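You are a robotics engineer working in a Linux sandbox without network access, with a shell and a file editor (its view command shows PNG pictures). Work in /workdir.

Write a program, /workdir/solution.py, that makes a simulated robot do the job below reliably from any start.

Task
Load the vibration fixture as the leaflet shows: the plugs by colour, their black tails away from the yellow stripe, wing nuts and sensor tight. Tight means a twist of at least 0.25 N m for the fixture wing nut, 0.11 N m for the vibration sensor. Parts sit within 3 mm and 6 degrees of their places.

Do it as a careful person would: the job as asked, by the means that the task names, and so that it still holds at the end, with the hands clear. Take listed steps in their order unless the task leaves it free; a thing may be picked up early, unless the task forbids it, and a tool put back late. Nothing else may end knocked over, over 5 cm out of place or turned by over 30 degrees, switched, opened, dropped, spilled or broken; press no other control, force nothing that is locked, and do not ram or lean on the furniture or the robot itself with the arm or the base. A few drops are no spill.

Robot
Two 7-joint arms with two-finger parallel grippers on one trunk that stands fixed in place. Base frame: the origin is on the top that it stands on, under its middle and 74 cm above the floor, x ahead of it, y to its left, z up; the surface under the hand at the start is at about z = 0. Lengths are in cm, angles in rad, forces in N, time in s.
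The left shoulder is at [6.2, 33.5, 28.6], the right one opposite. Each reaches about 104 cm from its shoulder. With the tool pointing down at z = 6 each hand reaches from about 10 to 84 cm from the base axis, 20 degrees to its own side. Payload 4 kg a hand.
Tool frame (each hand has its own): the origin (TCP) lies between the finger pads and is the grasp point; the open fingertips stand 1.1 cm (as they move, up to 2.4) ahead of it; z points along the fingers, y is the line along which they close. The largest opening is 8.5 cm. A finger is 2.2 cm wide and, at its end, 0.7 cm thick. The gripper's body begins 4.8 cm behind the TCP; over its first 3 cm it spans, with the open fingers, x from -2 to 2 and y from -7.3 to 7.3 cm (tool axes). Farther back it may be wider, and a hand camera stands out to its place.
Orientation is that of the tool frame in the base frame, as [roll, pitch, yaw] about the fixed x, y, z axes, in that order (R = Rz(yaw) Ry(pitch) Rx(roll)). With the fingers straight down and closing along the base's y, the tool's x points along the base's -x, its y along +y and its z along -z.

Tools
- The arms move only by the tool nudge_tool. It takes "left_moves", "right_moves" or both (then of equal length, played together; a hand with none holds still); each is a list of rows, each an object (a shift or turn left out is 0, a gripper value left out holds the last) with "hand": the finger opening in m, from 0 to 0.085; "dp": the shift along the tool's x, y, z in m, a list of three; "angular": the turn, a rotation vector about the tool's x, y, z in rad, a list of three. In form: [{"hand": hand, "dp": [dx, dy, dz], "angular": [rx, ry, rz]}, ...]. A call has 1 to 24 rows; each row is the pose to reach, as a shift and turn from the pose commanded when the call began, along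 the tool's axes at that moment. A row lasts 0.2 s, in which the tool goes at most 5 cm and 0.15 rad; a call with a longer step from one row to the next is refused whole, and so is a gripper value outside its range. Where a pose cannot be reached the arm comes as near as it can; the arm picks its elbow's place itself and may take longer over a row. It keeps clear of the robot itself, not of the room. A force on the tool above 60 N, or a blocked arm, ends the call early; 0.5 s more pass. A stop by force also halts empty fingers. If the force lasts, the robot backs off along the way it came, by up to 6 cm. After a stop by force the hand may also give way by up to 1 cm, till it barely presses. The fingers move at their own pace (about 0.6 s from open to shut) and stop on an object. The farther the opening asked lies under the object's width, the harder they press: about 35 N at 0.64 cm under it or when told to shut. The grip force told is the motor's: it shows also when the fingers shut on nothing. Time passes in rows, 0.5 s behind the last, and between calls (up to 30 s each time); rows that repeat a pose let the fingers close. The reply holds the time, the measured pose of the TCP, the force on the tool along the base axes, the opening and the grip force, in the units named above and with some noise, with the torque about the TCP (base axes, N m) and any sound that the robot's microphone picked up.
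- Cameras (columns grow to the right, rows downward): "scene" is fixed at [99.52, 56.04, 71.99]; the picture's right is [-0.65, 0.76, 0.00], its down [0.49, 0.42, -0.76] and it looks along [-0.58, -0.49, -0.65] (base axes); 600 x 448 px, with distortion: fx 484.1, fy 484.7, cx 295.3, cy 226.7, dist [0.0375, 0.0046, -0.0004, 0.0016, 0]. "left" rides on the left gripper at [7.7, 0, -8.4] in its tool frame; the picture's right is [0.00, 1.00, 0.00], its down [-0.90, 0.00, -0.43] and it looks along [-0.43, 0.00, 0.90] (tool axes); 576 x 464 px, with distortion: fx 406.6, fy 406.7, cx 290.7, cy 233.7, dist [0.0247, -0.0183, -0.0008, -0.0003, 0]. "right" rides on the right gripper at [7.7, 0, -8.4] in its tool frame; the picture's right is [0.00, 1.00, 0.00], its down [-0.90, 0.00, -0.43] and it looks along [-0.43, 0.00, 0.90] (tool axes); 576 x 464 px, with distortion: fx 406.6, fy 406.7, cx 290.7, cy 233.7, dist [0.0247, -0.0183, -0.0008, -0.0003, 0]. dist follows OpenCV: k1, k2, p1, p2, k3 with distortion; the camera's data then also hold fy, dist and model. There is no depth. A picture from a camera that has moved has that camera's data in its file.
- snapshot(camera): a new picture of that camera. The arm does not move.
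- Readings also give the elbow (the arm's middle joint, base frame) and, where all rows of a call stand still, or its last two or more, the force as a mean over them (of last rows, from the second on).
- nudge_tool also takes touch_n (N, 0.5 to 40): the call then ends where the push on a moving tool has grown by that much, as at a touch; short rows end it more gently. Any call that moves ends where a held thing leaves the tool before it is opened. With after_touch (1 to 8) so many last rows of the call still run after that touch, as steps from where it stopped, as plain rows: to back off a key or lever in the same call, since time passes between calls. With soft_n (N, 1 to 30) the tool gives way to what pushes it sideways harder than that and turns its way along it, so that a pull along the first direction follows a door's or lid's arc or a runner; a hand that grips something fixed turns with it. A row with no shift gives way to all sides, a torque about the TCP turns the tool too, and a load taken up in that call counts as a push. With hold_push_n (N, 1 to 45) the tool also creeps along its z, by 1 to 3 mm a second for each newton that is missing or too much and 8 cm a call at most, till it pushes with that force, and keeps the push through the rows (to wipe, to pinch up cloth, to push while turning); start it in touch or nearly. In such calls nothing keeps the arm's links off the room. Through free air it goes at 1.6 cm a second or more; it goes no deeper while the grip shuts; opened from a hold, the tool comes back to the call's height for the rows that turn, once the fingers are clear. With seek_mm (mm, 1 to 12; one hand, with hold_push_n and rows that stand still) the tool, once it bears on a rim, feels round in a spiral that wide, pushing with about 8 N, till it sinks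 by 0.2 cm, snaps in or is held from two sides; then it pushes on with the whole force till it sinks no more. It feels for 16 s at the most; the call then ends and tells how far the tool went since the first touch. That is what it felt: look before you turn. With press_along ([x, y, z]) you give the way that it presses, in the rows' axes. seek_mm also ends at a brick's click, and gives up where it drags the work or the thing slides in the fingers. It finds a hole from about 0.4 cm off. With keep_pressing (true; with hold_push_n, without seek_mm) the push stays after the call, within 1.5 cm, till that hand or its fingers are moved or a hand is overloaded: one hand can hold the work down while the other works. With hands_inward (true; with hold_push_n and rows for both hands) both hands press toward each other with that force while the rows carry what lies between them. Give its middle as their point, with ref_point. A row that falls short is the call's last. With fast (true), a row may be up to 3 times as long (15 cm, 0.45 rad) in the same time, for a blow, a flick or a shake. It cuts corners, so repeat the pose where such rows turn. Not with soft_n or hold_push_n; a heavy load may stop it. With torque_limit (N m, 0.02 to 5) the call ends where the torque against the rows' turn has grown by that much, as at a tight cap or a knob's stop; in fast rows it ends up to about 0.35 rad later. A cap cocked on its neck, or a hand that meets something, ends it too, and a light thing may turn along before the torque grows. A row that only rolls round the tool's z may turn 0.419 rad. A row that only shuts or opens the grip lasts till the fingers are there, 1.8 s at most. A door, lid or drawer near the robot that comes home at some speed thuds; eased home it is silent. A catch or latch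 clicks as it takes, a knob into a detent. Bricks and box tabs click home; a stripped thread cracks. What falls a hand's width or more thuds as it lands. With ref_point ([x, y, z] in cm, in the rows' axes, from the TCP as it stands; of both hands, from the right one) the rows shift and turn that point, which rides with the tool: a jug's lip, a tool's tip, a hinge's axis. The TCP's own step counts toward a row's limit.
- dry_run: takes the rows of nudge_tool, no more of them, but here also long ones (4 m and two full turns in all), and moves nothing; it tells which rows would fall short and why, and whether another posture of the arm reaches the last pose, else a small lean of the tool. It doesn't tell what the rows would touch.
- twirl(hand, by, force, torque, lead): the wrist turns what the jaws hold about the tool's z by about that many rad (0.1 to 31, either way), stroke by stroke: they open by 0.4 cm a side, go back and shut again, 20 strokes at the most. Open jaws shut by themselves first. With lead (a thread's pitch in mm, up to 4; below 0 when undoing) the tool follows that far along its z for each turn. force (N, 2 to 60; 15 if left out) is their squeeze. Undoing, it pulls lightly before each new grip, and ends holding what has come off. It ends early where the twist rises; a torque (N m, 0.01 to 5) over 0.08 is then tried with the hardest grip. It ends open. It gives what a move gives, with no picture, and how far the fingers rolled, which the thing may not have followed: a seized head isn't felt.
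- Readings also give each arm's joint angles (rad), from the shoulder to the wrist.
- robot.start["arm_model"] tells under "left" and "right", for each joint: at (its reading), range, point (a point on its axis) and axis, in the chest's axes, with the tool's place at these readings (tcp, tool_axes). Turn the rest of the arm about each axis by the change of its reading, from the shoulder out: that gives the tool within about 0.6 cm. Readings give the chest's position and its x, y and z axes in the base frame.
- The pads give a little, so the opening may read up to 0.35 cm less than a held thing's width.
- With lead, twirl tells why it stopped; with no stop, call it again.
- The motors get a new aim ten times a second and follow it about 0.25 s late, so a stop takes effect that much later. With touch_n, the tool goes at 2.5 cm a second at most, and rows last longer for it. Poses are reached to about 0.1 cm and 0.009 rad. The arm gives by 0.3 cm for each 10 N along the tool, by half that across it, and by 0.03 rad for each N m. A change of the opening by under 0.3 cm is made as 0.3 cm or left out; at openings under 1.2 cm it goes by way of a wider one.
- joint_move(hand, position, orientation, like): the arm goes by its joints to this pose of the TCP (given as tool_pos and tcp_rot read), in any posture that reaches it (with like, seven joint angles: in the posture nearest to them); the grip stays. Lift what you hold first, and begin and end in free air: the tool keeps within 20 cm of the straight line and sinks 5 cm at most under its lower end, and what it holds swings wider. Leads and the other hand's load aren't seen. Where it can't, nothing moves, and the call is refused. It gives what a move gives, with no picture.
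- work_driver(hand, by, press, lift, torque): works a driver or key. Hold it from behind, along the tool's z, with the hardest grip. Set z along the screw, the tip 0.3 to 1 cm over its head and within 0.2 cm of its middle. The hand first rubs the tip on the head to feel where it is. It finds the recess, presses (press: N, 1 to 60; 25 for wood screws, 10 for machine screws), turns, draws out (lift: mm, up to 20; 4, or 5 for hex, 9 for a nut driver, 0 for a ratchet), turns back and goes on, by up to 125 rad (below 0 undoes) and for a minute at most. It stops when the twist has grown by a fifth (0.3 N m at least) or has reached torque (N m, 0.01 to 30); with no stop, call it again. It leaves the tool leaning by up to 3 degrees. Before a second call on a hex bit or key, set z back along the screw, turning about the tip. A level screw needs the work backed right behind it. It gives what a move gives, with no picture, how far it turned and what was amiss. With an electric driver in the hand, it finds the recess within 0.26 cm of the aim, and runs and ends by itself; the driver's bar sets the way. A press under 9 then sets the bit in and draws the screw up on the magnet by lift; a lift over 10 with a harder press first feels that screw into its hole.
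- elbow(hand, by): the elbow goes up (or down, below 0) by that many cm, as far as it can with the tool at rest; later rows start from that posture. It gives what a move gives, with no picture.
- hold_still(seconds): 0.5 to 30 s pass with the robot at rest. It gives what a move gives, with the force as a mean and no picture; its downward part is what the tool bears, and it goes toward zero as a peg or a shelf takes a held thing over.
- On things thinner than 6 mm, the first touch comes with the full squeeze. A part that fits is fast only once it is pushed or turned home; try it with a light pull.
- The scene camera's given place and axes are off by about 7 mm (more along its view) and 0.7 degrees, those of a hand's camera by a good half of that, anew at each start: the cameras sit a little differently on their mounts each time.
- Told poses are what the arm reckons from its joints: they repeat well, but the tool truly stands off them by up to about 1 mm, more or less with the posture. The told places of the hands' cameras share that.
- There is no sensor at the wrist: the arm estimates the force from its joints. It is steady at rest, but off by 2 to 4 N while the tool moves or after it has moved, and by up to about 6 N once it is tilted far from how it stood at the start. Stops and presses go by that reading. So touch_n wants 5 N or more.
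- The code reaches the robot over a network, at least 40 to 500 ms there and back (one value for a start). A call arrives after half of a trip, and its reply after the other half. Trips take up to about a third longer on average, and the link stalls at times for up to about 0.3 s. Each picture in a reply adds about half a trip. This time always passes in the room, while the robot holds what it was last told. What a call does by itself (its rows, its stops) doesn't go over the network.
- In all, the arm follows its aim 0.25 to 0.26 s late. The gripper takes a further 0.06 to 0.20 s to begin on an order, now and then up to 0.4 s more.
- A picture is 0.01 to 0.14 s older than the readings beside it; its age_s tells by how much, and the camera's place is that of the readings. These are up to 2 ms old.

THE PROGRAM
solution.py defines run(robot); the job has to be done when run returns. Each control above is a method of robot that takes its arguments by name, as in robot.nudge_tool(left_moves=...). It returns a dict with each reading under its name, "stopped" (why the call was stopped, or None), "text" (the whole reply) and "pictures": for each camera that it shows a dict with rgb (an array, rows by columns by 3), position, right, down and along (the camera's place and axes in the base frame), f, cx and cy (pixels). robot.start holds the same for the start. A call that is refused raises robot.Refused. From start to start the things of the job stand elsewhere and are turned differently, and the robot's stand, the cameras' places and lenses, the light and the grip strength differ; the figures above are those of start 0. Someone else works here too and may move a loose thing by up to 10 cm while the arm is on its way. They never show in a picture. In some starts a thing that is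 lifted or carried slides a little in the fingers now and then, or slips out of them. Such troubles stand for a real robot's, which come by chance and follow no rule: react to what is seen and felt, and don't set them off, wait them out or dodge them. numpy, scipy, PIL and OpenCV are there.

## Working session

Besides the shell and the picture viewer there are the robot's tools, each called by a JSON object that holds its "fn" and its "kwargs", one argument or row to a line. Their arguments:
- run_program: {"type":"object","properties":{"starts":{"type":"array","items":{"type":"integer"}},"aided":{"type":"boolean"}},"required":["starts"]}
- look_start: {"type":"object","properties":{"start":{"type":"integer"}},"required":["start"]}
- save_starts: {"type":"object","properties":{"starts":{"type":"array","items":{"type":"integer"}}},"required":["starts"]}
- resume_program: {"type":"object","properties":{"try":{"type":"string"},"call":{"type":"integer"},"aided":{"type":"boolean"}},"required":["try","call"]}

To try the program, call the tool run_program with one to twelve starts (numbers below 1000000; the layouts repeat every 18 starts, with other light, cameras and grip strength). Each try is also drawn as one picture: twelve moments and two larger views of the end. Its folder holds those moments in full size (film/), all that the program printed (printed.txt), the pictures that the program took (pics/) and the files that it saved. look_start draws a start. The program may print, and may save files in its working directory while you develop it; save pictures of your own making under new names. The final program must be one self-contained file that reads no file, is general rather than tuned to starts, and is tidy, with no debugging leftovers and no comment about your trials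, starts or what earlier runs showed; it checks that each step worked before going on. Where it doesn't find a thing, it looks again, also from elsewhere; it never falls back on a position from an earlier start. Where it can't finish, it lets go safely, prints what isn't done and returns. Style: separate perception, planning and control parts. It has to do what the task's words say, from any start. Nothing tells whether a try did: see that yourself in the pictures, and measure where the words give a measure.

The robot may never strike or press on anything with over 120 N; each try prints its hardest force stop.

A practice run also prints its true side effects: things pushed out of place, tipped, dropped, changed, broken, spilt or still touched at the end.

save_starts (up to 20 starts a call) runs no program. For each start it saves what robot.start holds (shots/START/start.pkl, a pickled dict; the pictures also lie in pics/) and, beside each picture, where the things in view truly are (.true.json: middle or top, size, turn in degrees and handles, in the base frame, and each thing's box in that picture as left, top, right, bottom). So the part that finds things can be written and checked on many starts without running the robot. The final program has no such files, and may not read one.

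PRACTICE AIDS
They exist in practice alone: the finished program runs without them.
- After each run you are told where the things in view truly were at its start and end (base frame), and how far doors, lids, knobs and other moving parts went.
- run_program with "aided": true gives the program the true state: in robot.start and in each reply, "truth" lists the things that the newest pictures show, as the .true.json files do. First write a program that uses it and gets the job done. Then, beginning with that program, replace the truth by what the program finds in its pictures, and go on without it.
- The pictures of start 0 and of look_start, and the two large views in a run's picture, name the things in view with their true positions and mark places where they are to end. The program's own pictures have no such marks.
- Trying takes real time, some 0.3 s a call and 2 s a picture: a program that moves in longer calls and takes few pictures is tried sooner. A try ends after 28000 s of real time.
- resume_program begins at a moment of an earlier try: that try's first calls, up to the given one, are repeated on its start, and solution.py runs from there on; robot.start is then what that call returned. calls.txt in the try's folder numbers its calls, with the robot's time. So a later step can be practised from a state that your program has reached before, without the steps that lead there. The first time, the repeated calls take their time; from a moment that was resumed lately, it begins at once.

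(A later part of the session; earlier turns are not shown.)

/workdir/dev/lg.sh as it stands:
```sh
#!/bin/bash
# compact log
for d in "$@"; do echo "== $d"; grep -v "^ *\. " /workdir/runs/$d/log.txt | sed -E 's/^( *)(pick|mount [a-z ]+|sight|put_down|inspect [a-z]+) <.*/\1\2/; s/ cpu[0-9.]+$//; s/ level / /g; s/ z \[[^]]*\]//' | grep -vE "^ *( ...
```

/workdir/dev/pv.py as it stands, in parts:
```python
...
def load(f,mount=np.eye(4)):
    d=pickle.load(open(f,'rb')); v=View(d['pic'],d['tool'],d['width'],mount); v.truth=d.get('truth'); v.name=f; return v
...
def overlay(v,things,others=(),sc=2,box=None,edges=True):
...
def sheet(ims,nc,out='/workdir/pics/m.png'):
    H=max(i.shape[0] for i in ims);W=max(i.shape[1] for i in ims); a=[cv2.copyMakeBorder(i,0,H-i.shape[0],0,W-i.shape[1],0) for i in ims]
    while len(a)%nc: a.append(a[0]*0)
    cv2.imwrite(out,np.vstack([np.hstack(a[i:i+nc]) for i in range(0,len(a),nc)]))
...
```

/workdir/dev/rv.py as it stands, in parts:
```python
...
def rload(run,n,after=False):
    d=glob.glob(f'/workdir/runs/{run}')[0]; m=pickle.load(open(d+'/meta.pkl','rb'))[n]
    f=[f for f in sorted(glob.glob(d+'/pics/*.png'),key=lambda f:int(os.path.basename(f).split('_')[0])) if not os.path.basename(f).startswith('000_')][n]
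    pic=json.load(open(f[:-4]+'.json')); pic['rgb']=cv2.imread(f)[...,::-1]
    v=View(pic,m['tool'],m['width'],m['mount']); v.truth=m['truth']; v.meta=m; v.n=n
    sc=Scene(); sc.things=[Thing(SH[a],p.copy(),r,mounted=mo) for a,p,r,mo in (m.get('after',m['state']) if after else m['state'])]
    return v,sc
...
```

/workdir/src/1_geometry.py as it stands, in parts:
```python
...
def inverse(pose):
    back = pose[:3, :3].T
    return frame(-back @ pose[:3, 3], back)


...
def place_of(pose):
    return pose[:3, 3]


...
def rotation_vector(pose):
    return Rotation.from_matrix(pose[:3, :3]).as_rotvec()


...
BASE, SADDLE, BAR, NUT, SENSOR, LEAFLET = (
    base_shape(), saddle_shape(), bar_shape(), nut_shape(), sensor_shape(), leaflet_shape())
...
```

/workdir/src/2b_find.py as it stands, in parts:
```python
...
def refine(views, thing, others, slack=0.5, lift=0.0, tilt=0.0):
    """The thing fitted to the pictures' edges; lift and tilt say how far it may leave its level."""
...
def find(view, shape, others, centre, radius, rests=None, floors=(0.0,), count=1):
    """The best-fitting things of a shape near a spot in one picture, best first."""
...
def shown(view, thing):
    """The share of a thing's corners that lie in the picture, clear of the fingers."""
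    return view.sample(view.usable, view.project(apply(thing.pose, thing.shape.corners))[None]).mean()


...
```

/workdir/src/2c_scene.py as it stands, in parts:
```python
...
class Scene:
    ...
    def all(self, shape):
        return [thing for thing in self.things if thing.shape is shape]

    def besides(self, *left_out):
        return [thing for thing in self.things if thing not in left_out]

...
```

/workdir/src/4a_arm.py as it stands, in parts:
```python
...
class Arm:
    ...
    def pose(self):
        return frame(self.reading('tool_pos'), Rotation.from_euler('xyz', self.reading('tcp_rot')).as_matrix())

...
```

```bash
cd /workdir; grep -H "left the tool" runs/0*/log.txt | cut -c1-220; echo; for d in runs/02[3-6]*; do echo $d $(grep -c "=> pick True" $d/log.txt) $(grep -c "left the tool" $d/log.txt) $(tail -1 $d/log.txt | cut -c1-100); done
```

```text
runs/018_start2/log.txt:grip 3.3 -> 3.35 2.5 [0.8, 2.6, 2.8] stopped in row 2 (left hand): the held thing left the tool; the commanded pose is now the measured one
runs/018_start3/log.txt:grip 3.3 -> 3.08 0.1 [-0.7, -1.5, 0.3] stopped in row 2 (left hand): the held thing left the tool; the commanded pose is now the measured one
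runs/018_start3/log.txt:grip 3.3 -> 3.27 0.1 [-1.8, -1.1, 0.9] stopped in row 2 (left hand): the held thing left the tool; the commanded pose is now the measured one
runs/018_start7/log.txt:grip 3.3 -> 3.36 0.6 [0.2, 0.3, 1.4] stopped in row 2 (left hand): the held thing left the tool; the commanded pose is now the measured one
runs/018_start7/log.txt:grip 3.3 -> 3.44 0.2 [-0.4, 0.8, 1.6] stopped in row 2 (left hand): the held thing left the tool; the commanded pose is now the measured one
runs/019_start2/log.txt:jmove left [50.  31.  20.3] ik [ 0.04  0.41  0.    1.69 -0.    1.04 -1.61] 0.0 got [0.271, 0.527, 0.023, 1.478, -0.019, 1.134, -1.707] err [  4.04 -10.86   0.45] t 113.5 stopped (left hand): the h
runs/019_start7/log.txt:grip 0 -> 0.0 24.3 [-0.7, 0.0, -0.1] stopped in row 2 (left hand): the held thing left the tool; the commanded pose is now the measured one
runs/025_start8/log.txt:  . 490.1 nudge r 9  [31.01, 10.18, 10.86] w 0.0 F [-1.0, 0.7, -1.0] Mz 0.01 q [-0.6, 0.5, 1.7] row 7 (right hand): the held thing left the tool
runs/025_start8/log.txt:  . 609.7 nudge l 9  [65.17, -4.09, 6.16] w 0.0 F [0.7, -2.2, -0.8] Mz 0.13 q [0.2, -0.2, -0.5] row 9 (left hand): the held thing left the tool
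runs/026_start0/log.txt:    . 164.5 nudge l 3  [47.16, 12.72, 14.32] w 2.6 F [0.6, -0.5, 1.5] Mz 0.22 q [-0.0, 0.0, -0.5] row 3 (left hand): the held thing left the tool heard: thud e [0.06, 0.05, 0.03] [1.0, 2.0, 4.0]
runs/026_start0/log.txt:  . 421.4 nudge r 9 {'touch_n': 5.0} [70.02, 8.71, 4.59] w 0.0 F [-1.8, -0.1, 0.1] Mz -0.06 q [-0.2, 0.4, -0.7] row 6 (right hand): the held thing left the tool e [0.19, 0.05, 2.84] [0.0, -2.0, -2
runs/026_start0/log.txt:    . 1002.0 nudge l 12  [59.24, 11.04, 16.12] w 0.0 F [0.0, -0.9, 0.3] Mz -0.06 q [0.2, -0.1, -0.4] row 5 (left hand): the held thing left the tool e [12.31, -2.1, 0.82] [9.0, -5.0, 12.0]
runs/026_start14/log.txt:  . 331.0 nudge l 2  [28.45, -29.68, 5.99] w 0.0 F [-0.9, 0.6, 0.4] Mz -0.08 q [0.6, -0.5, -1.3] row 2 (left hand): the held thing left the tool e [0.04, 0.01, -0.03] [2.0, -2.0, 5.0]
runs/026_start14/log.txt:    . 1001.8 nudge l 7  [23.86, -16.67, 10.04] w 0.0 F [-1.0, -0.5, 0.0] Mz 0.14 q [-0.2, 0.2, 0.3] row 5 (left hand): the held thing left the tool e [-0.1, -9.24, -2.35] [-5.0, -2.0, 72.0]
runs/026_start4/log.txt:    . 220.2 nudge r 23  [43.75, 3.02, 13.89] w 0.0 F [0.0, -0.2, 1.2] Mz 0.06 q [-0.8, 0.6, -0.7] row 16 (right hand): the held thing left the tool e [-8.95, 1.5, 5.2] [1.0, 1.0, -1026.0]
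runs/026_start4/log.txt:    . 758.7 nudge l 8  [38.37, -2.76, 7.33] w 0.0 F [0.1, 0.3, -0.1] Mz 0.07 q [0.3, -0.3, -1.6] row 5 (left hand): the held thing left the tool e [-9.32, -4.31, -1.41] [1.0, 4.0, -510.0]
runs/026_start4/log.txt:  . 1108.5 nudge l 2  [30.59, -3.9, 6.05] w 0.0 F [0.3, 0.7, -1.6] Mz -0.04 q [-0.6, 0.5, 0.8] row 2 (left hand): the held thing left the tool e [-0.09, 0.33, 0.03] [2.0, 6.0, 5.0]
runs/026_start8/log.txt:    . 164.3 nudge l 23 {'touch_n': 6.0} [48.5, 18.3, 12.24] w 0.4 F [0.5, -1.1, -0.1] Mz 0.13 q [0.4, -0.1, -1.6] row 5 (left hand): the held thing left the tool e [0.0, -0.07, 8.82] [3.0, -3.0, 1
runs/026_start8/log.txt:  . 1082.2 nudge l 9 {'touch_n': 5.0} [76.84, 24.36, 5.96] w 0.0 F [-0.1, 0.1, 1.7] Mz 0.09 q [-0.3, 0.2, 0.2] row 1 (left hand): the held thing left the tool e [-0.04, 0.02, 4.24] [-7.0, -1.0, -0

runs/023_start0 1 0 END sim 184.9 real 227 cpu 59 undone ['lower saddle', 'lower blue plug', 'lower orange plug', 'lower
runs/023_start14 1 0 END sim 206.1 real 220 cpu 60 undone ['lower saddle', 'lower blue plug', 'lower orange plug', 'lower
runs/023_start8 1 0 END sim 189.4 real 230 cpu 60 undone ['lower saddle', 'lower blue plug', 'lower orange plug', 'lower
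runs/024_start0 1 0 END sim 165.3 real 244 cpu 65 undone ['lower blue plug', 'lower orange plug', 'lower grey plug', 'up
runs/024_start14 1 0 END sim 223.8 real 294 cpu 65 undone ['lower blue plug', 'lower orange plug', 'lower grey plug', 'up
runs/024_start3 1 0 END sim 202.6 real 267 cpu 64 undone ['lower blue plug', 'lower orange plug', 'lower grey plug', 'up
runs/024_start8 1 0 END sim 169.3 real 241 cpu 64 undone ['lower blue plug', 'lower orange plug', 'lower grey plug', 'up
runs/025_start0 23 0 END sim 1535.9 real 1744 cpu 197 undone ['vibration sensor']
runs/025_start14 1 0 END sim 237.6 real 316 cpu 73 undone ['lower blue plug', 'lower orange plug', 'lower grey plug', 'up
runs/025_start3 13 0 END sim 1032.9 real 1008 cpu 114 undone ['upper saddle', 'upper grey plug', 'upper blue plug', 'uppe
runs/025_start8 23 2 END sim 981.2 real 1030 cpu 137 undone ['left wing nut', 'right wing nut', 'vibration sensor']
runs/026_start0 10 3 END sim 1354.1 real 1741 cpu 128 undone ['lower saddle', 'lower blue plug', 'lower orange plug', 'lo
runs/026_start11 36 0 END sim 1555.7 real 1657 cpu 159 undone ['left wing nut', 'right wing nut', 'vibration sensor']
runs/026_start14 38 2 END sim 1760.1 real 1925 cpu 266 undone ['clamp bar', 'left wing nut', 'right wing nut', 'vibration
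runs/026_start3 0 0 END sim 393.6 real 486 cpu 95 undone ['lower saddle', 'lower blue plug', 'lower orange plug', 'lower
runs/026_start4 35 3 END sim 2257.5 real 2271 cpu 278 undone ['lower orange plug', 'lower grey plug', 'upper saddle', 'up
runs/026_start8 12 2 END sim 1230.7 real 1605 cpu 120 undone ['lower saddle', 'lower blue plug', 'lower orange plug', 'lo
```

```bash
cd /workdir; ls runs/026_start0 runs/026_start0/film; W=200 dev/lg.sh 026_start8 | head -40; W=200 dev/lg.sh 026_start3 | head -20
```

```text
runs/026_start0:
calls.txt
film
film.png
log.txt
meta.pkl
pics
printed.txt
solution.py

runs/026_start0/film:
00_0s.png
01_44s.png
02_111s.png
03_160s.png
04_230s.png
05_321s.png
06_491s.png
07_674s.png
08_878s.png
09_1026s.png
10_1200s.png
11_1354s.png
== 026_start8
  take_stock [v0,v1,v2,v3,v4,v5,v6,v7,v8] -> None 
next_transfer [lower saddle] -> [lower saddle,<T left <saddle [71.02, 4.85, 1.78] yaw 172.5 s0.95/0.87> grip [-2.3, 3.14, 0.17, 0.0, 4.57] to [48.1, 16.3, 1.4] seat st0.0 c1.7>] 
  recognise [v21] <saddle [70.98, 4.73, 1.78] yaw 172.6 s0.98/0.94> 3.00 -> True  d[0.02, 0.12, 0.0] r[0.0, -0.0, 0.1] sup0.94 TRUE [70.9, 4.6, 1.8] yaw 172.0 tilt 0
next_transfer [lower saddle] -> [lower saddle,<T left <saddle [70.98, 4.73, 1.78] yaw 172.6 s0.98/0.94> grip [-2.3, 3.14, 0.17, 0.0, 4.57] to [48.1, 16.3, 1.4] seat st0.0 c1.0>] 
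mount lower saddle
    track_held v22 <saddle [48.09, 16.19, 14.7] yaw -100.5 s0.98/0.92> -> True  d[-0.1, 0.03, -0.11] r[0.0, 4.1, 0.0] sup0.92 TRUE [48.0, 16.2, 14.7] yaw -101.0 tilt 4
    track_fixture v22 -> True  d[0.04, 0.01, 0.0] r[0.0, 0.0, -0.2] sup0.88 TRUE [48.0, 16.2, 5.7] yaw -101.0 tilt 0
  slide_on left [48.08, 16.3, 1.4]
    !! Slipped the saddle slipped out of the fingers
  !! Slipped the saddle slipped out of the fingers
search left [48.07, 16.28, 11.5]
  take_stock [v23] -> None 
  take_stock [v24] -> None 
    take_stock [v25,v26,v27,v28,v29,v30,v31,v32,v33] -> None 
    take_stock [v34,v35,v36,v37,v38,v39,v40,v41,v42] -> None 
    withdraw right
    withdraw right
    withdraw right
    withdraw right
    !! Trouble the right arm could not get to its place (no clear way)
  !! Trouble the right arm could not get to its place (no clear way)
next_transfer [lower saddle] -> [lower saddle,<T left <saddle [74.61, 24.15, 1.78] yaw 162.8 s0.85/0.53> grip [-2.3, 3.14, 0.17, 0.0, 4.57] to [48.1, 16.3, 1.4] seat st0.0 c1.7>] 
  recognise [v48] <saddle [74.53, 24.02, 1.78] yaw 162.8 s0.95/0.84> 3.00 -> True  d[0.04, 0.15, 0.0] r[0.0, -0.0, -0.1] sup0.84 TRUE [74.5, 23.9, 1.8] yaw 163.0 tilt 0
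next_transfer [lower saddle] -> [lower saddle,<T left <saddle [74.53, 24.02, 1.78] yaw 162.8 s0.95/0.84> grip [-2.3, 3.14, 0.17, 0.0, 4.57] to [48.1, 16.3, 1.4] seat st0.0 c1.0>] 
mount lower saddle
    track_held v49 <saddle [48.02, 16.37, 14.82] yaw -100.7 s0.95/0.86> -> True  d[0.0, -0.09, 0.05] r[-0.1, 0.8, 0.0] sup0.86 TRUE [48.0, 16.3, 14.8] yaw -101.0 tilt 0
    track_fixture v49 -> True  d[-0.02, -0.01, 0.0] r[0.0, 0.0, 0.0] sup0.78 TRUE [48.0, 16.2, 5.7] yaw -101.0 tilt 0
  slide_on left [48.07, 16.32, 1.4]
  => slide_on False
    track_held v50 <saddle [48.09, 16.38, 14.77] yaw -100.9 s0.95/0.95> -> True  d[-0.03, 0.01, 0.02] r[-0.0, 0.7, -0.1] sup0.95 TRUE [48.0, 16.3, 14.7] yaw -101.0 tilt 0
    track_fixture v50 -> True  d[0.02, 0.01, 0.0] r[0.0, 0.0, -0.0] sup0.78 TRUE [48.0, 16.2, 5.7] yaw -101.0 tilt 0
  slide_on left [48.08, 16.3, 1.4]
  => slide_on False
    track_held v51 <saddle [48.06, 16.39, 14.77] yaw -100.7 s0.95/0.95> -> True  d[-0.0, -0.0, -0.02] r[-0.0, 0.5, 0.0] sup0.95 TRUE [48.0, 16.3, 14.7] yaw -101.0 tilt 0
    track_fixture v51 -> True  d[-0.03, -0.01, 0.0] r[0.0, 0.0, -0.1] sup0.78 TRUE [48.0, 16.2, 5.7] yaw -101.0 tilt 0
  slide_on left [48.05, 16.21, 1.4]
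  => slide_on False
    track_held v52 <saddle [48.05, 16.37, 14.72] yaw -100.7 s0.95/0.94> -> True  d[-0.01, -0.01, -0.05] r[-0.1, 0.5, 0.0] sup0.94 TRUE [48.0, 16.3, 14.7] yaw -101.0 tilt 0
    track_fixture v52 -> True  d[0.01, -0.01, 0.0] r[0.0, 0.0, 0.2] sup0.90 TRUE [48.0, 16.2, 5.7] yaw -101.0 tilt 0
== 026_start3
  take_stock [v0,v1,v2,v3,v4,v5,v6,v7,v8] -> None 
next_transfer [lower saddle] -> [lower saddle,<T left <saddle [70.44, 27.43, 1.78] yaw 151.7 s0.93/0.90> grip [-2.3, 3.14, 0.17, 0.0, 4.57] to [51.9, 7.5, 1.4] seat st0.0 c1.7>] 
  recognise [v21] <saddle [70.44, 27.43, 1.78] yaw 151.7 s0.93/0.90> 3.00 -> False  d[0.0, 0.0, 0.0] r[0.0, 0.0, 0.0] sup0.90 TRUE [70.3, 27.4, 1.8] yaw -28.0 tilt 0
  search left [70.44, 27.43, 1.78]
    take_stock [v22] -> None 
=> inspect False
next_transfer [lower saddle] -> [lower saddle,<T left <saddle [70.33, 27.42, 1.78] yaw 151.6 s0.95/0.98> grip [-2.3, 3.14, 0.17, 0.0, 4.57] to [51.9, 7.5, 1.4] seat st0.0 c1.7>] 
  recognise [v23] <saddle [70.33, 27.42, 1.78] yaw 151.6 s0.95/0.98> 3.00 -> False  d[0.0, 0.0, 0.0] r[0.0, 0.0, 0.0] sup0.98 TRUE [70.3, 27.4, 1.8] yaw -28.0 tilt 0
  search left [70.33, 27.42, 1.78]
    take_stock [v24] -> None 
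=> inspect False
next_transfer [lower saddle] -> [lower saddle,<T left <saddle [70.32, 27.45, 1.78] yaw 151.6 s0.92/0.86> grip [-2.3, 3.14, 0.17, 0.0, 4.57] to [51.9, 7.5, 1.4] seat st0.0 c1.7>] 
  recognise [v25] <saddle [70.32, 27.45, 1.78] yaw 151.6 s0.92/0.86> 3.00 -> False  d[0.0, 0.0, 0.0] r[0.0, 0.0, 0.0] sup0.86 TRUE [70.3, 27.4, 1.8] yaw -28.0 tilt 0
  search left [70.32, 27.45, 1.78]
    take_stock [v26] -> None 
=> inspect False
next_transfer [lower saddle] -> [lower saddle,<T left <saddle [70.0, 27.57, 1.78] yaw 151.6 s0.76/0.37> grip [-2.3, 3.14, 0.17, 0.0, 4.57] to [51.9, 7.5, 1.4] seat st0.0 c1.7>] 
  recognise [v27] <saddle [70.0, 27.57, 1.78] yaw 151.6 s0.76/0.37> 3.00 -> False  d[0.0, 0.0, 0.0] r[0.0, 0.0, 0.0] sup0.37 TRUE [70.3, 27.4, 1.8] yaw -28.0 tilt 0
  search left [70.0, 27.57, 1.78]
```

```bash
cd /workdir; python dev/rv.py 2 1.2 026_start3:21 026_start3:22; cat dev/pv.py; cat > /tmp/a.py <<'E'
exec(open('/workdir/dev/rv.py').read().split("if __name__")[0])
v,sc=rload('026_start3',21)
t=min(sc.all(SADDLE),key=lambda t:np.linalg.norm(t.middle-[70,27,2]))
for g in find(v,SADDLE,sc.besides(t),t.middle,3.0): print(g.middle,g.score,g.support)
print(refine([v],t,sc.besides(t)).support, shown(v,t))
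print([ (t.shape.name,np.round(t.middle,1)) for t in sc.things])
E
python /tmp/a.py
```

```text
import sys,glob,pickle,time,os
os.environ['OMP_NUM_THREADS']='1'; os.environ['OPENBLAS_NUM_THREADS']='1'
for f in sorted(glob.glob('/workdir/src/*.py')): exec(compile(open(f).read(),f,'exec'))
np.set_printoptions(precision=3,suppress=True,linewidth=200)
def load(f,mount=np.eye(4)):
    d=pickle.load(open(f,'rb')); v=View(d['pic'],d['tool'],d['width'],mount); v.truth=d.get('truth'); v.name=f; return v
def true_thing(t):
    n=t['name']; P=shift(t['centre'][0],t['centre'][1],0)@about_z(np.radians(t['yaw']))
    if n=='fixture base': return Thing(BASE,P)
    if n=='plug saddle': return Thing(SADDLE,P)
    if n=='clamp bar': return Thing(BAR,P)
    if 'field plug' in n: s=PLUGS[n.split()[0]]; return Thing(s,P@about_z(PI/2)@s.rests['level'])
    if n=='fixture wing nut':
        r='level' if t['tilt']>45 else 'upright'; return Thing(NUT,P@NUT.rests[r],r)
    if n=='vibration sensor': return Thing(SENSOR,P@about_z(PI/2)@SENSOR.rests['level'])
    if n=='leaflet': return Thing(LEAFLET,P@shift(y=-9.65))
def true_things(T): return [x for x in map(true_thing,T) if x]
def overlay(v,things,others=(),sc=2,box=None,edges=True):
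    im=cv2.resize(np.clip(v.rgb[...,::-1],0,255).astype(np.uint8),None,fx=sc,fy=sc,interpolation=cv2.INTER_CUBIC)
    cs,_=cv2.findContours(cv2.resize((~v.usable).astype(np.uint8),None,fx=sc,fy=sc),cv2.RETR_LIST,cv2.CHAIN_APPROX_NONE); cv2.drawContours(im,cs,-1,(255,255,0),1)
    for t in things:
        p,n,e,w=match_edges(v,t,others,2.5)
        if not len(p): continue
        u=v.project(apply(t.pose,p)); m=e-(u*n).sum(1)
        for a,k,ww in zip((u+.5)*sc-.5,m,w): cv2.circle(im,tuple(np.round(a*16).astype(int).tolist()),16,(255,0,255) if abs(k)<1 and ww>.1 else (0,0,255),-1,cv2.LINE_AA,4)
    if box is not None:
        c=(v.project(box[0][None])[0]*sc).astype(int); r=box[1]; im=cv2.copyMakeBorder(im,r,r,r,r,0); c=np.clip(c,0,[im.shape[1]-2*r,im.shape[0]-2*r]); im=im[c[1]:c[1]+2*r,c[0]:c[0]+2*r]
    return im
def sheet(ims,nc,out='/workdir/pics/m.png'):
    H=max(i.shape[0] for i in ims);W=max(i.shape[1] for i in ims); a=[cv2.copyMakeBorder(i,0,H-i.shape[0],0,W-i.shape[1],0) for i in ims]
    while len(a)%nc: a.append(a[0]*0)
    cv2.imwrite(out,np.vstack([np.hstack(a[i:i+nc]) for i in range(0,len(a),nc)]))
def motion(x): return frame(x[:3])@turn(x[3:6])
[70.389 27.443  1.78 ] 0.8347195781077672 0.4212062343811709
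0.42194138865635156 1.0
[('base', array([51.9,  7.5,  5.7])), ('leaflet', array([ 60.6, -24.9,  13.2])), ('saddle', array([76.7,  6.1,  1.8])), ('saddle', array([70.4, 27.4,  1.8])), ('clamp bar', array([ 80.9, -10.6,   1. ])), ('blue plug', array([16. ,  9.9,  1.4])), ('blue plug', array([36. ,  8. ,  1.4])), ('orange plug', array([36.6, -5.3,  1.4])), ('orange plug', array([37.7, 22.4,  1.4])), ('grey plug', array([ 31.1, -15.9,   1.4])), ('grey plug', array([26. ,  8.8,  1.4])), ('sensor', array([48.1, -8.6,  0.9])), ('wing nut', array([ 59.2, -12.7,   0.8])), ('wing nut', array([61. , -5.3,  0.8]))]
```

View /workdir/pics/m.png

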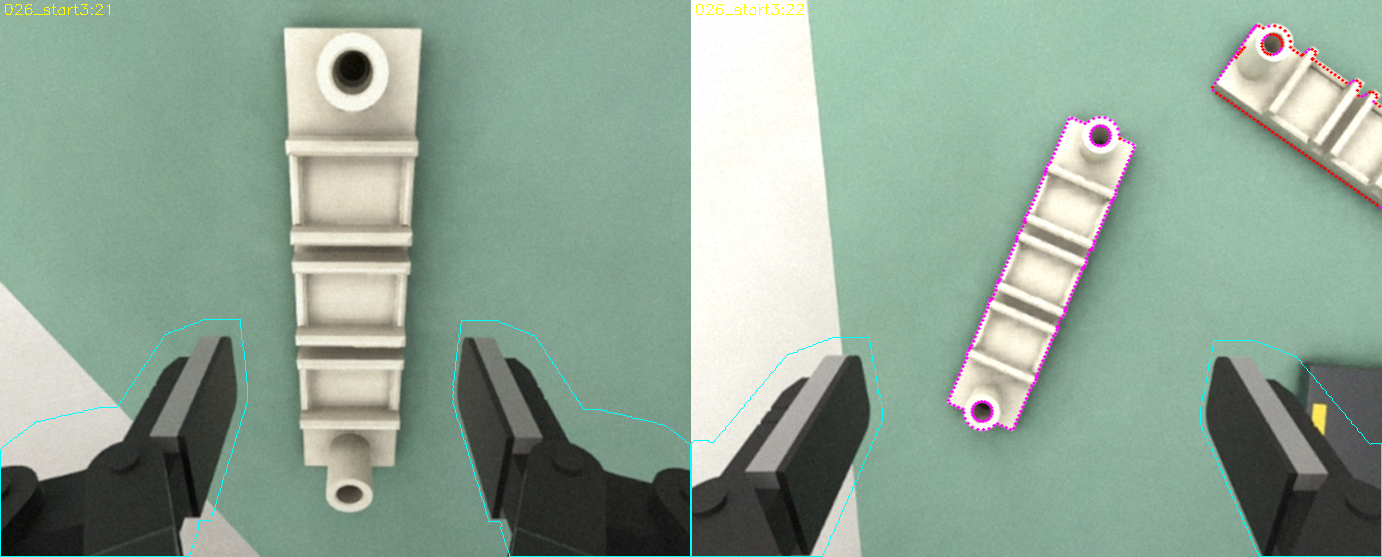

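```bash
cd /workdir; cat > /tmp/a.py <<'E'
exec(open('/workdir/dev/rv.py').read().split("if __name__")[0])
v,sc=rload('026_start3',21)
t=min(sc.all(SADDLE),key=lambda t:np.linalg.norm(t.middle-[70,27,2]))
g=refine([v],t,sc.besides(t)); print(g.middle,g.support)
h=refine([v],g,sc.besides(t),0.25,0.2,0.02); print(h.middle,h.support,np.degrees(rotation_vector(h.pose@inverse(g.pose))))
sheet([overlay(v,[g],sc.besides(t),sc=2)[:,380:780],overlay(v,[h],sc.besides(t),sc=2)[:,380:780]],2)
for r in '025_start3 026_start3 024_start3 025_start0 026_start0 024_start0 024_start8 025_start8 026_start8'.split():
    m=pickle.load(open(f'/workdir/runs/{r}/meta.pkl','rb'))
    for side in 'left','right':
        M=[x['mount'] for x in m if x['side']==side][-1]; print(r,side,place_of(M),rotation_vector(M)*1000)
E
python /tmp/a.py
```

```text
[70.389 27.443  1.78 ] 0.42194138865635156
[70.386 27.443  1.989] 0.966068618702315 [-0.263 -0.377 -0.012]
025_start3 left [-0.042  0.212 -0.309] [-8.111  2.741 -4.19 ]
025_start3 right [0.108 0.428 0.16 ] [-0.162  4.655  3.468]
026_start3 left [-0.044  0.24  -0.322] [-7.416  2.728 -4.843]
026_start3 right [0. 0. 0.] [0. 0. 0.]
024_start3 left [-0.038  0.218 -0.332] [-8.392  2.53  -4.479]
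024_start3 right [0. 0. 0.] [0. 0. 0.]
025_start0 left [-0.422 -0.126 -0.377] [ 1.171 -2.239 -1.692]
025_start0 right [-0.024  0.062 -0.186] [-2.325 -7.101 -0.373]
026_start0 left [-0.431 -0.063 -0.399] [ 2.636 -1.348 -2.687]
026_start0 right [-0.027  0.066 -0.182] [-1.997 -7.893  2.226]
024_start0 left [-0.45  -0.134 -0.371] [ 1.336 -1.197 -2.898]
024_start0 right [0. 0. 0.] [0. 0. 0.]
024_start8 left [-0.002 -0.151 -0.887] [-0.348  4.544 -1.488]
024_start8 right [0. 0. 0.] [0. 0. 0.]
025_start8 left [ 0.004 -0.19  -0.876] [-1.4    4.842 -3.025]
025_start8 right [-0.156  0.024  0.049] [ 2.622 -5.899 -2.844]
026_start8 left [ 0.023 -0.169 -0.892] [-0.672  4.251 -3.088]
026_start8 right [-0.128 -0.074  0.049] [-0.308 -7.008 -1.386]
```

View /workdir/pics/m.png

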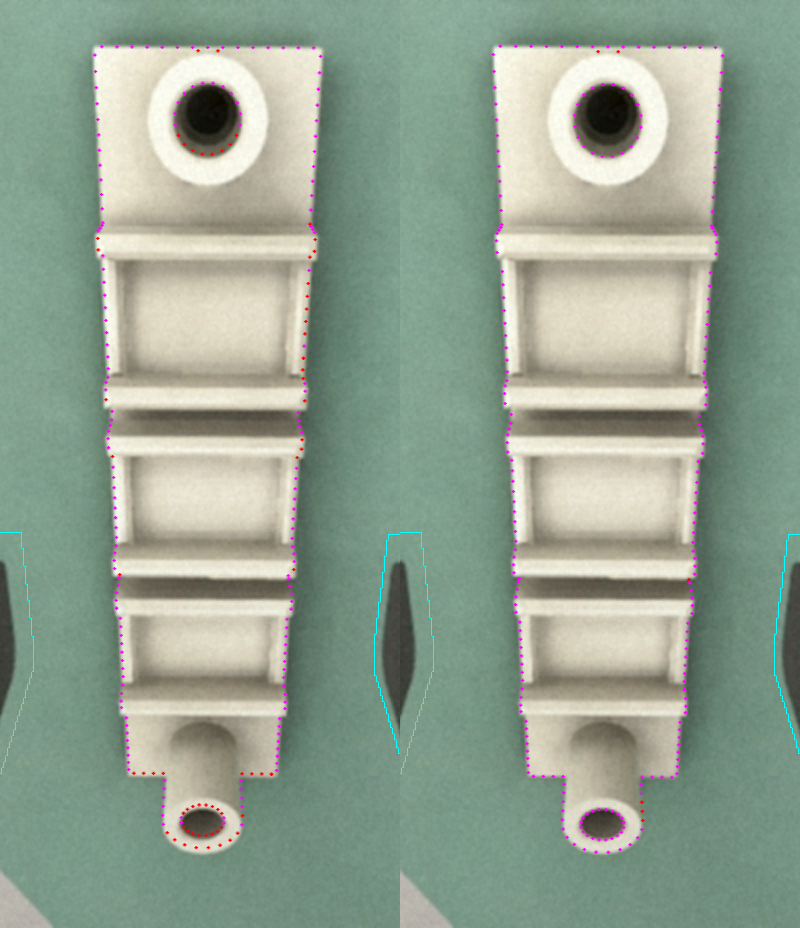

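```bash
cd /workdir; W=220 dev/lg.sh 026_start11 | sed -n '/check_seat clamp bar/,$p' | head -90
```

```text
  check_seat clamp bar left <clamp bar [22.34, -14.98, 9.55] yaw -140.7 s0.79/0.92> 0
    track_fixture v59 -> True  d[0.03, 0.01, -0.0] r[0.0, 0.0, -0.1] sup0.75 TRUE [22.2, -15.1, 5.7] yaw -141.0 tilt 0
    track_part v59 <clamp bar [22.35, -14.99, 9.55] yaw -141.1 s0.79/0.40> -> True  d[-0.02, 0.0, 0.0] r[-0.0, 0.0, -0.4] sup0.40 TRUE [22.3, -15.0, 9.6] yaw 39.0 tilt 0
next_transfer [left wing nut,right wing nut] -> [left wing nut,<T left <wing nut upright [45.21, -15.49, 1.01] yaw 58.4 s0.78/0.79> grip [0.0, 0.0, 0.0, 0.0, 1.69] to [29.1, -9.4, 9.8] seat st3.1 c2.4>] 
  recognise [v60,v61] <wing nut upright [45.04, -15.51, 1.01] yaw 57.8 s0.64/0.81> 3.00 -> True  d[-0.11, 0.14, 0.0] r[-0.0, 0.0, -0.6] sup0.81 TRUE [45.0, -15.5, 1.0] yaw -122.0 tilt 0
next_transfer [left wing nut,right wing nut] -> [left wing nut,<T left <wing nut upright [45.04, -15.51, 1.01] yaw 57.8 s0.64/0.81> grip [0.0, 0.0, 0.0, 0.0, 1.69] to [29.1, -9.4, 9.8] seat st3.1 c1.8>] 
mount left wing nut
    track_held v62 <wing nut upright [28.78, -9.39, 14.38] yaw 10.3 s0.64/0.21> -> True  d[-0.04, -0.0, 0.02] r[0.0, 0.0, 1.2] sup0.21 TRUE [28.7, -9.1, 14.4] yaw -171.0 tilt 1
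    track_fixture v62 -> True  d[0.13, -0.02, 0.0] r[0.0, -0.0, 0.2] sup0.65 TRUE [22.2, -15.1, 5.7] yaw -141.0 tilt 0
  start_on left [29.0, -9.47, 9.82]
  => start_on False
    track_held v63 <wing nut upright [28.68, -9.45, 14.32] yaw 9.3 s0.64/0.24> -> True  d[-0.0, -0.01, -0.0] r[-0.0, -0.0, -0.2] sup0.24 TRUE [28.6, -9.1, 14.4] yaw -172.0 tilt 0
    track_fixture v63 -> True  d[0.01, 0.02, 0.0] r[0.0, -0.0, -0.0] sup0.66 TRUE [22.2, -15.1, 5.7] yaw -141.0 tilt 0
  start_on left [29.01, -9.5, 9.82]
  => start_on False
    track_held v64 <wing nut upright [28.68, -9.47, 14.31] yaw 9.5 s0.64/0.29> -> True  d[-0.01, -0.0, -0.0] r[-0.0, -0.0, 0.2] sup0.29 TRUE [28.7, -9.1, 14.4] yaw -172.0 tilt 0
    track_fixture v64 -> True  d[-0.01, -0.01, 0.0] r[0.0, -0.0, -0.0] sup0.66 TRUE [22.2, -15.1, 5.7] yaw -141.0 tilt 0
  start_on left [29.14, -9.47, 9.82]
  => start_on False
    track_held v65 <wing nut upright [28.65, -9.42, 14.31] yaw 9.0 s0.64/0.27> -> True  d[-0.03, 0.0, 0.01] r[-0.0, 0.0, -0.5] sup0.27 TRUE [28.7, -9.1, 14.4] yaw -172.0 tilt 0
    track_fixture v65 -> True  d[0.02, -0.0, 0.0] r[0.0, -0.0, 0.1] sup0.65 TRUE [22.2, -15.1, 5.7] yaw -141.0 tilt 0
  start_on left [29.04, -9.37, 9.82]
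  => start_on False
    track_held v66 <wing nut upright [28.65, -9.42, 14.37] yaw 10.4 s0.64/0.23> -> True  d[-0.01, -0.0, 0.01] r[0.0, 0.0, 1.0] sup0.23 TRUE [28.6, -9.1, 14.5] yaw -171.0 tilt 0
    track_fixture v66 -> True  d[-0.01, 0.02, 0.0] r[0.0, -0.0, -0.0] sup0.66 TRUE [22.2, -15.1, 5.7] yaw -141.0 tilt 0
  start_on left [28.93, -9.41, 9.82]
  => start_on False
    track_held v67 <wing nut upright [28.72, -9.44, 14.3] yaw 8.5 s0.64/0.26> -> True  d[0.0, -0.0, -0.01] r[-0.0, -0.0, -0.9] sup0.26 TRUE [28.7, -9.1, 14.4] yaw -172.0 tilt 0
    track_fixture v67 -> True  d[-0.02, -0.01, 0.0] r[-0.0, -0.0, -0.0] sup0.65 TRUE [22.2, -15.1, 5.7] yaw -141.0 tilt 0
  start_on left [28.89, -9.51, 9.82]
  => start_on False
    track_held v68 <wing nut upright [28.62, -9.44, 14.29] yaw 9.8 s0.64/0.26> -> True  d[-0.02, -0.01, 0.01] r[-0.0, 0.0, 0.4] sup0.26 TRUE [28.6, -9.1, 14.4] yaw -171.0 tilt 0
    track_fixture v68 -> True  d[0.04, -0.0, -0.0] r[-0.0, -0.0, -0.0] sup0.66 TRUE [22.2, -15.1, 5.7] yaw -141.0 tilt 0
  start_on left [28.94, -9.64, 9.82]
  => start_on False
    track_held v69 <wing nut upright [28.63, -9.47, 14.24] yaw 9.0 s0.64/0.24> -> True  d[0.0, 0.0, -0.0] r[-0.0, -0.0, -0.3] sup0.24 TRUE [28.7, -9.1, 14.4] yaw -172.0 tilt 1
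    track_fixture v69 -> True  d[0.0, -0.01, 0.0] r[-0.0, -0.0, -0.0] sup0.63 TRUE [22.2, -15.1, 5.7] yaw -141.0 tilt 0
  start_on left [29.06, -9.62, 9.82]
  => start_on False
  !! Trouble the left wing nut did not go onto its seat
put_down
next_transfer [left wing nut,right wing nut] -> [left wing nut,<T left <wing nut upright [45.04, -15.51, 1.01] yaw 57.8 s0.64/0.24> grip [0.0, 3.14, 0.0, 0.0, 1.69] to [29.0, -9.5, 9.8] seat st3.1 c2.4>] 
  recognise [v70,v71] <wing nut upright [44.64, -15.17, 1.01] yaw 56.3 s0.58/0.66> 3.00 -> True  d[0.08, 0.52, 0.0] r[0.0, -0.0, -1.5] sup0.66 TRUE [44.5, -15.3, 1.0] yaw -123.0 tilt 0
next_transfer [left wing nut,right wing nut] -> [left wing nut,<T left <wing nut upright [44.64, -15.17, 1.01] yaw 56.3 s0.58/0.66> grip [0.0, 3.14, 0.0, 0.0, 1.69] to [29.0, -9.5, 9.8] seat st3.1 c1.8>] 
mount left wing nut
    track_held v72 <wing nut upright [28.64, -9.5, 14.26] yaw -141.3 s0.58/0.19> -> False  d[0.0, -0.02, -0.0] r[-0.0, -0.0, -0.4] sup0.19 TRUE [28.9, -9.7, 14.3] yaw 40.0 tilt 2
    !! Trouble the wing nut is not seen in the fingers
  !! Trouble the wing nut is not seen in the fingers
put_down
next_transfer [left wing nut,right wing nut] -> [left wing nut,<T left <wing nut upright [44.64, -15.17, 1.01] yaw 56.3 s0.58/0.19> grip [0.0, 0.0, 0.0, 0.0, 1.69] to [29.0, -9.5, 9.8] seat st3.1 c2.4>] 
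  recognise [v73,v74] <wing nut upright [43.98, -15.16, 1.01] yaw 56.5 s0.63/0.76> 3.00 -> True  d[-0.36, 0.55, -0.0] r[-0.0, 0.0, 0.2] sup0.76 TRUE [44.0, -15.1, 1.0] yaw -123.0 tilt 0
next_transfer [left wing nut,right wing nut] -> [left wing nut,<T left <wing nut upright [43.98, -15.16, 1.01] yaw 56.5 s0.63/0.76> grip [0.0, 0.0, 0.0, 0.0, 1.69] to [29.0, -9.5, 9.8] seat st3.1 c1.9>] 
mount left wing nut
    track_held v75 <wing nut upright [28.64, -9.44, 14.32] yaw 3.1 s0.63/0.30> -> True  d[-0.04, 0.02, 0.01] r[0.0, 0.0, -6.3] sup0.30 TRUE [28.6, -9.2, 14.4] yaw -171.0 tilt 0
    track_fixture v75 -> True  d[-0.03, 0.01, 0.0] r[0.0, -0.0, -0.0] sup0.63 TRUE [22.2, -15.1, 5.7] yaw -141.0 tilt 0
  start_on left [29.01, -9.5, 9.82]
  => start_on False
    track_held v76 <wing nut upright [28.72, -9.5, 14.32] yaw 7.8 s0.63/0.26> -> True  d[0.0, 0.01, -0.01] r[0.0, 0.0, -1.6] sup0.26 TRUE [28.7, -9.3, 14.4] yaw -164.0 tilt 0
    track_fixture v76 -> True  d[-0.0, -0.01, 0.0] r[0.0, -0.0, 0.2] sup0.67 TRUE [22.2, -15.1, 5.7] yaw -141.0 tilt 0
  start_on left [28.99, -9.48, 9.83]
  => start_on False
    track_held v77 <wing nut upright [28.68, -9.42, 14.38] yaw 9.6 s0.63/0.30> -> True  d[-0.0, 0.01, 0.0] r[0.0, 0.1, 0.3] sup0.30 TRUE [28.7, -9.2, 14.4] yaw -163.0 tilt 0
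    track_fixture v77 -> True  d[-0.01, -0.02, 0.0] r[-0.0, -0.0, -0.2] sup0.64 TRUE [22.2, -15.1, 5.7] yaw -141.0 tilt 0
  start_on left [29.12, -9.47, 9.86]
  => start_on False
    track_held v78 <wing nut upright [28.69, -9.46, 14.39] yaw 9.2 s0.63/0.30> -> True  d[-0.01, 0.0, 0.0] r[-0.0, 0.1, 0.0] sup0.30 TRUE [28.7, -9.2, 14.4] yaw -163.0 tilt 1
    track_fixture v78 -> True  d[0.03, 0.06, -0.0] r[-0.0, 0.0, 0.4] sup0.69 TRUE [22.2, -15.1, 5.7] yaw -141.0 tilt 0
  start_on left [28.99, -9.43, 9.93]
  => start_on False
    track_held v79 <wing nut upright [28.62, -9.51, 14.48] yaw 10.6 s0.63/0.29> -> True  d[-0.02, 0.0, 0.0] r[-0.0, 0.0, 0.4] sup0.29 TRUE [28.6, -9.3, 14.5] yaw -162.0 tilt 1
    track_fixture v79 -> True  d[-0.04, -0.17, 0.0] r[-0.0, 0.0, -0.3] sup0.59 TRUE [22.2, -15.1, 5.7] yaw -141.0 tilt 0
  start_on left [28.73, -9.46, 10.17]
  => start_on False
    track_held v80 <wing nut upright [28.51, -9.55, 14.85] yaw 11.0 s0.63/0.26> -> True  d[-0.02, 0.0, 0.0] r[-0.0, 0.0, 0.1] sup0.26 TRUE [28.5, -9.3, 14.9] yaw -162.0 tilt 1
    track_fixture v80 -> False  d[0.0, 0.0, 0.0] r[0.0, 0.0, 0.0] sup0.27 TRUE [22.2, -15.1, 5.7] yaw -141.0 tilt 0
    track_fixture v81 -> True  d[-0.11, 0.17, -0.0] r[-0.0, 0.0, -0.3] sup0.49 TRUE [22.2, -15.1, 5.7] yaw -141.0 tilt 0
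    track_held v82 <wing nut upright [28.58, -9.89, 15.31] yaw 10.6 s0.63/0.24> -> True  d[-0.03, 0.0, 0.01] r[-0.0, 0.1, -0.1] sup0.24 TRUE [28.6, -9.6, 15.4] yaw -162.0 tilt 1
    track_fixture v82 -> False  d[0.0, 0.0, 0.0] r[0.0, 0.0, 0.0] sup0.12 TRUE [22.2, -15.1, 5.7] yaw -141.0 tilt 0
    track_fixture v83 -> True  d[0.03, -0.01, 0.0] r[0.0, -0.0, 0.3] sup0.41 TRUE [22.2, -15.1, 5.7] yaw -141.0 tilt 0
    track_held v84 <wing nut upright [28.34, -10.26, 16.24] yaw 12.0 s0.63/0.31> -> True  d[-0.02, -0.0, 0.0] r[-0.0, 0.0, 0.1] sup0.31 TRUE [28.4, -10.0, 16.3] yaw -161.0 tilt 1
    track_fixture v84 -> False  d[0.0, 0.0, 0.0] r[-0.0, 0.0, 0.0] sup0.17 TRUE [22.2, -15.1, 5.7] yaw -141.0 tilt 0
    track_fixture v85 -> False  d[0.0, 0.0, 0.0] r[-0.0, 0.0, 0.0] sup0.36 TRUE [22.2, -15.1, 5.7] yaw -141.0 tilt 0
    !! Trouble the fixture is not seen where it was
  !! Trouble the fixture is not seen where it was
put_down
next_transfer [left wing nut,right wing nut] -> [left wing nut,<T left <wing nut upright [43.98, -15.16, 1.01] yaw 56.5 s0.63/0.31> grip [0.0, 3.14, 0.0, 0.0, 1.69] to [28.6, -10.2, 11.3] seat st3.1 c2.4>] 
  recognise [v86,v87] <wing nut upright [43.78, -14.65, 1.01] yaw -109.0 s0.58/0.74> 3.00 -> True  d[0.31, 0.45, 0.0] r[0.0, -0.0, -165.5] sup0.74 TRUE [43.6, -14.7, 1.0] yaw -109.0 tilt 0
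next_transfer [left wing nut,right wing nut] -> [left wing nut,<T left <wing nut upright [43.78, -14.65, 1.01] yaw -109.0 s0.58/0.74> grip [0.0, 3.14, 0.0, 0.0, 1.69] to [28.6, -10.2, 11.3] seat st3.1 c2.4>] 
mount left wing nut
    track_held v88 <wing nut upright [28.31, -10.2, 16.22] yaw -139.9 s0.58/0.09> -> False  d[0.02, 0.01, 0.01] r[-0.0, -0.0, 2.3] sup0.09 TRUE [28.0, -10.0, 16.2] yaw -142.0 tilt 0
```

```bash
cd /workdir; python dev/rv.py 3 2.5 b1,230 026_start11:62 026_start11:72 026_start11:75; grep -n -B8 -A14 "^mount left wing nut" runs/026_start11/log.txt | head -24 | cut -c1-250
```

```text
497-=> inspect True
498-next_transfer [left wing nut,right wing nut] -> [left wing nut,<T left <wing nut upright [45.04, -15.51, 1.01] yaw 57.8 s0.64/0.81> grip [0.0, 0.0, 0.0, 0.0, 1.69] to [29.1, -9.4, 9.8] seat st3.1 c1.8>]  cpu0.3
499-pick <T left <wing nut upright [45.04, -15.51, 1.01] yaw 57.8 s0.64/0.81> grip [0.0, 0.0, 0.0, 0.0, 1.69] to [29.1, -9.4, 9.8] seat st3.1 c1.8>
500-  . 585.9 nudge l 2 h3.3  [44.71, -15.48, 5.94] w 3.36 F [-1.0, 0.8, -1.8] Mz 0.05 q [0.7, -0.6, -1.5]  e [-0.33, 0.03, 0.14] [-4.0, -2.0, 2.0]
501-  . 588.0 nudge l 7 {'touch_n': 6.0} [44.7, -15.47, 2.65] w 3.36 F [-1.2, 0.7, 0.2] Mz 0.22 q [0.7, -0.7, -1.5]  e [-0.34, 0.04, 0.05] [0.0, 1.0, 2.0]
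502-  . 589.6 nudge l 2 h0.0  [44.69, -15.47, 2.66] w 1.68 F [-0.9, -0.9, -0.2] Mz 0.23 q [0.7, -0.6, -1.5]  e [-0.35, 0.04, 0.06] [-0.0, -0.0, -9.0]
503-  . 590.7 nudge l 2  [44.73, -15.53, 5.72] w 1.68 F [-0.1, 1.3, -2.8] Mz 0.01 q [0.7, -0.6, -1.5]  e [-0.31, -0.02, 0.12] [-0.0, -0.0, -9.0]
504-=> pick True
505:mount left wing nut <T left <wing nut upright [45.39, -15.55, 3.95] yaw 58.3 s0.64/0.81> grip [0.0, 0.0, 0.0, 0.0, 1.69] to [29.1, -9.4, 9.8] seat st3.1 c1.8>
506-  sight <T left <wing nut upright [45.39, -15.55, 3.95] yaw 58.3 s0.64/0.81> grip [0.0, 0.0, 0.0, 0.0, 1.69] to [29.1, -9.4, 9.8] seat st3.1 c1.8> ..
507-    . 593.2 nudge l 8  [28.61, -9.1, 16.05] w 1.68 F [-1.3, 1.0, -1.2] Mz 0.05 q [0.6, -0.3, -0.9]  e [-0.33, 0.04, 0.07] [0.0, -7.0, -4.0]
508-    . 594.1 nudge l 1  [28.61, -9.09, 16.01] w 1.68 F [-1.4, 1.0, -0.9] Mz 0.05 q [0.6, -0.3, -0.9]  e [-0.33, 0.05, 0.03] [0.0, -7.0, -4.0]
509-    track_held v62 <wing nut upright [28.78, -9.39, 14.38] yaw 10.3 s0.64/0.21> -> True  d[-0.04, -0.0, 0.02] r[0.0, 0.0, 1.2] sup0.21 TRUE [28.7, -9.1, 14.4] yaw -171.0 tilt 1 z [13.4, 15.5] cpu0.3
510-    track_fixture v62 -> True  d[0.13, -0.02, 0.0] r[0.0, -0.0, 0.2] sup0.65 TRUE [22.2, -15.1, 5.7] yaw -141.0 tilt 0 z [0.0, 11.5] cpu0.4
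511-  => sight v62
512-  start_on left [29.0, -9.47, 9.82]
513-    . 596.7 nudge l 4  [28.5, -9.07, 14.79] w 1.68 F [-1.9, 1.5, -0.9] Mz -0.01 q [0.5, -0.4, -0.9]  e [-0.34, 0.1, 0.03] [2.0, -6.0, -2.0]
514-    . 597.6 nudge l 1  [28.75, -9.2, 15.41] w 1.68 F [-1.7, 0.8, -2.7] Mz -0.11 q [0.5, -0.3, -0.9]  e [-0.32, 0.05, 0.05] [0.0, -6.0, -2.0]
515-    . 598.9 nudge l 3  [28.72, -9.2, 14.78] w 1.68 F [-1.4, 1.5, -1.0] Mz -0.04 q [0.5, -0.4, -0.9]  e [-0.35, 0.05, 0.02] [2.0, -6.0, -4.0]
516-    . 599.9 nudge l 1  [28.85, -9.16, 15.42] w 1.68 F [-2.2, 2.0, -3.0] Mz -0.04 q [0.5, -0.3, -0.9]  e [-0.3, 0.07, 0.06] [0.0, -6.0, -6.0]
517-    . 601.2 nudge l 3  [28.85, -9.14, 14.74] w 1.68 F [-1.6, 2.6, -1.0] Mz -0.02 q [0.5, -0.3, -0.9]  e [-0.3, 0.09, -0.02] [2.0, -6.0, -4.0]
518-    . 602.6 nudge l 4 {'touch_n': 6.0} [28.92, -9.19, 14.1] w 1.68 F [-1.0, 1.7, -0.7] Mz 0.01 q [0.5, -0.4, -0.9] row 3 (left hand): TOUCH e [-0.23, 0.04, 1.34] [2.0, -6.0, -4.0]
519-  => start_on False
--
```

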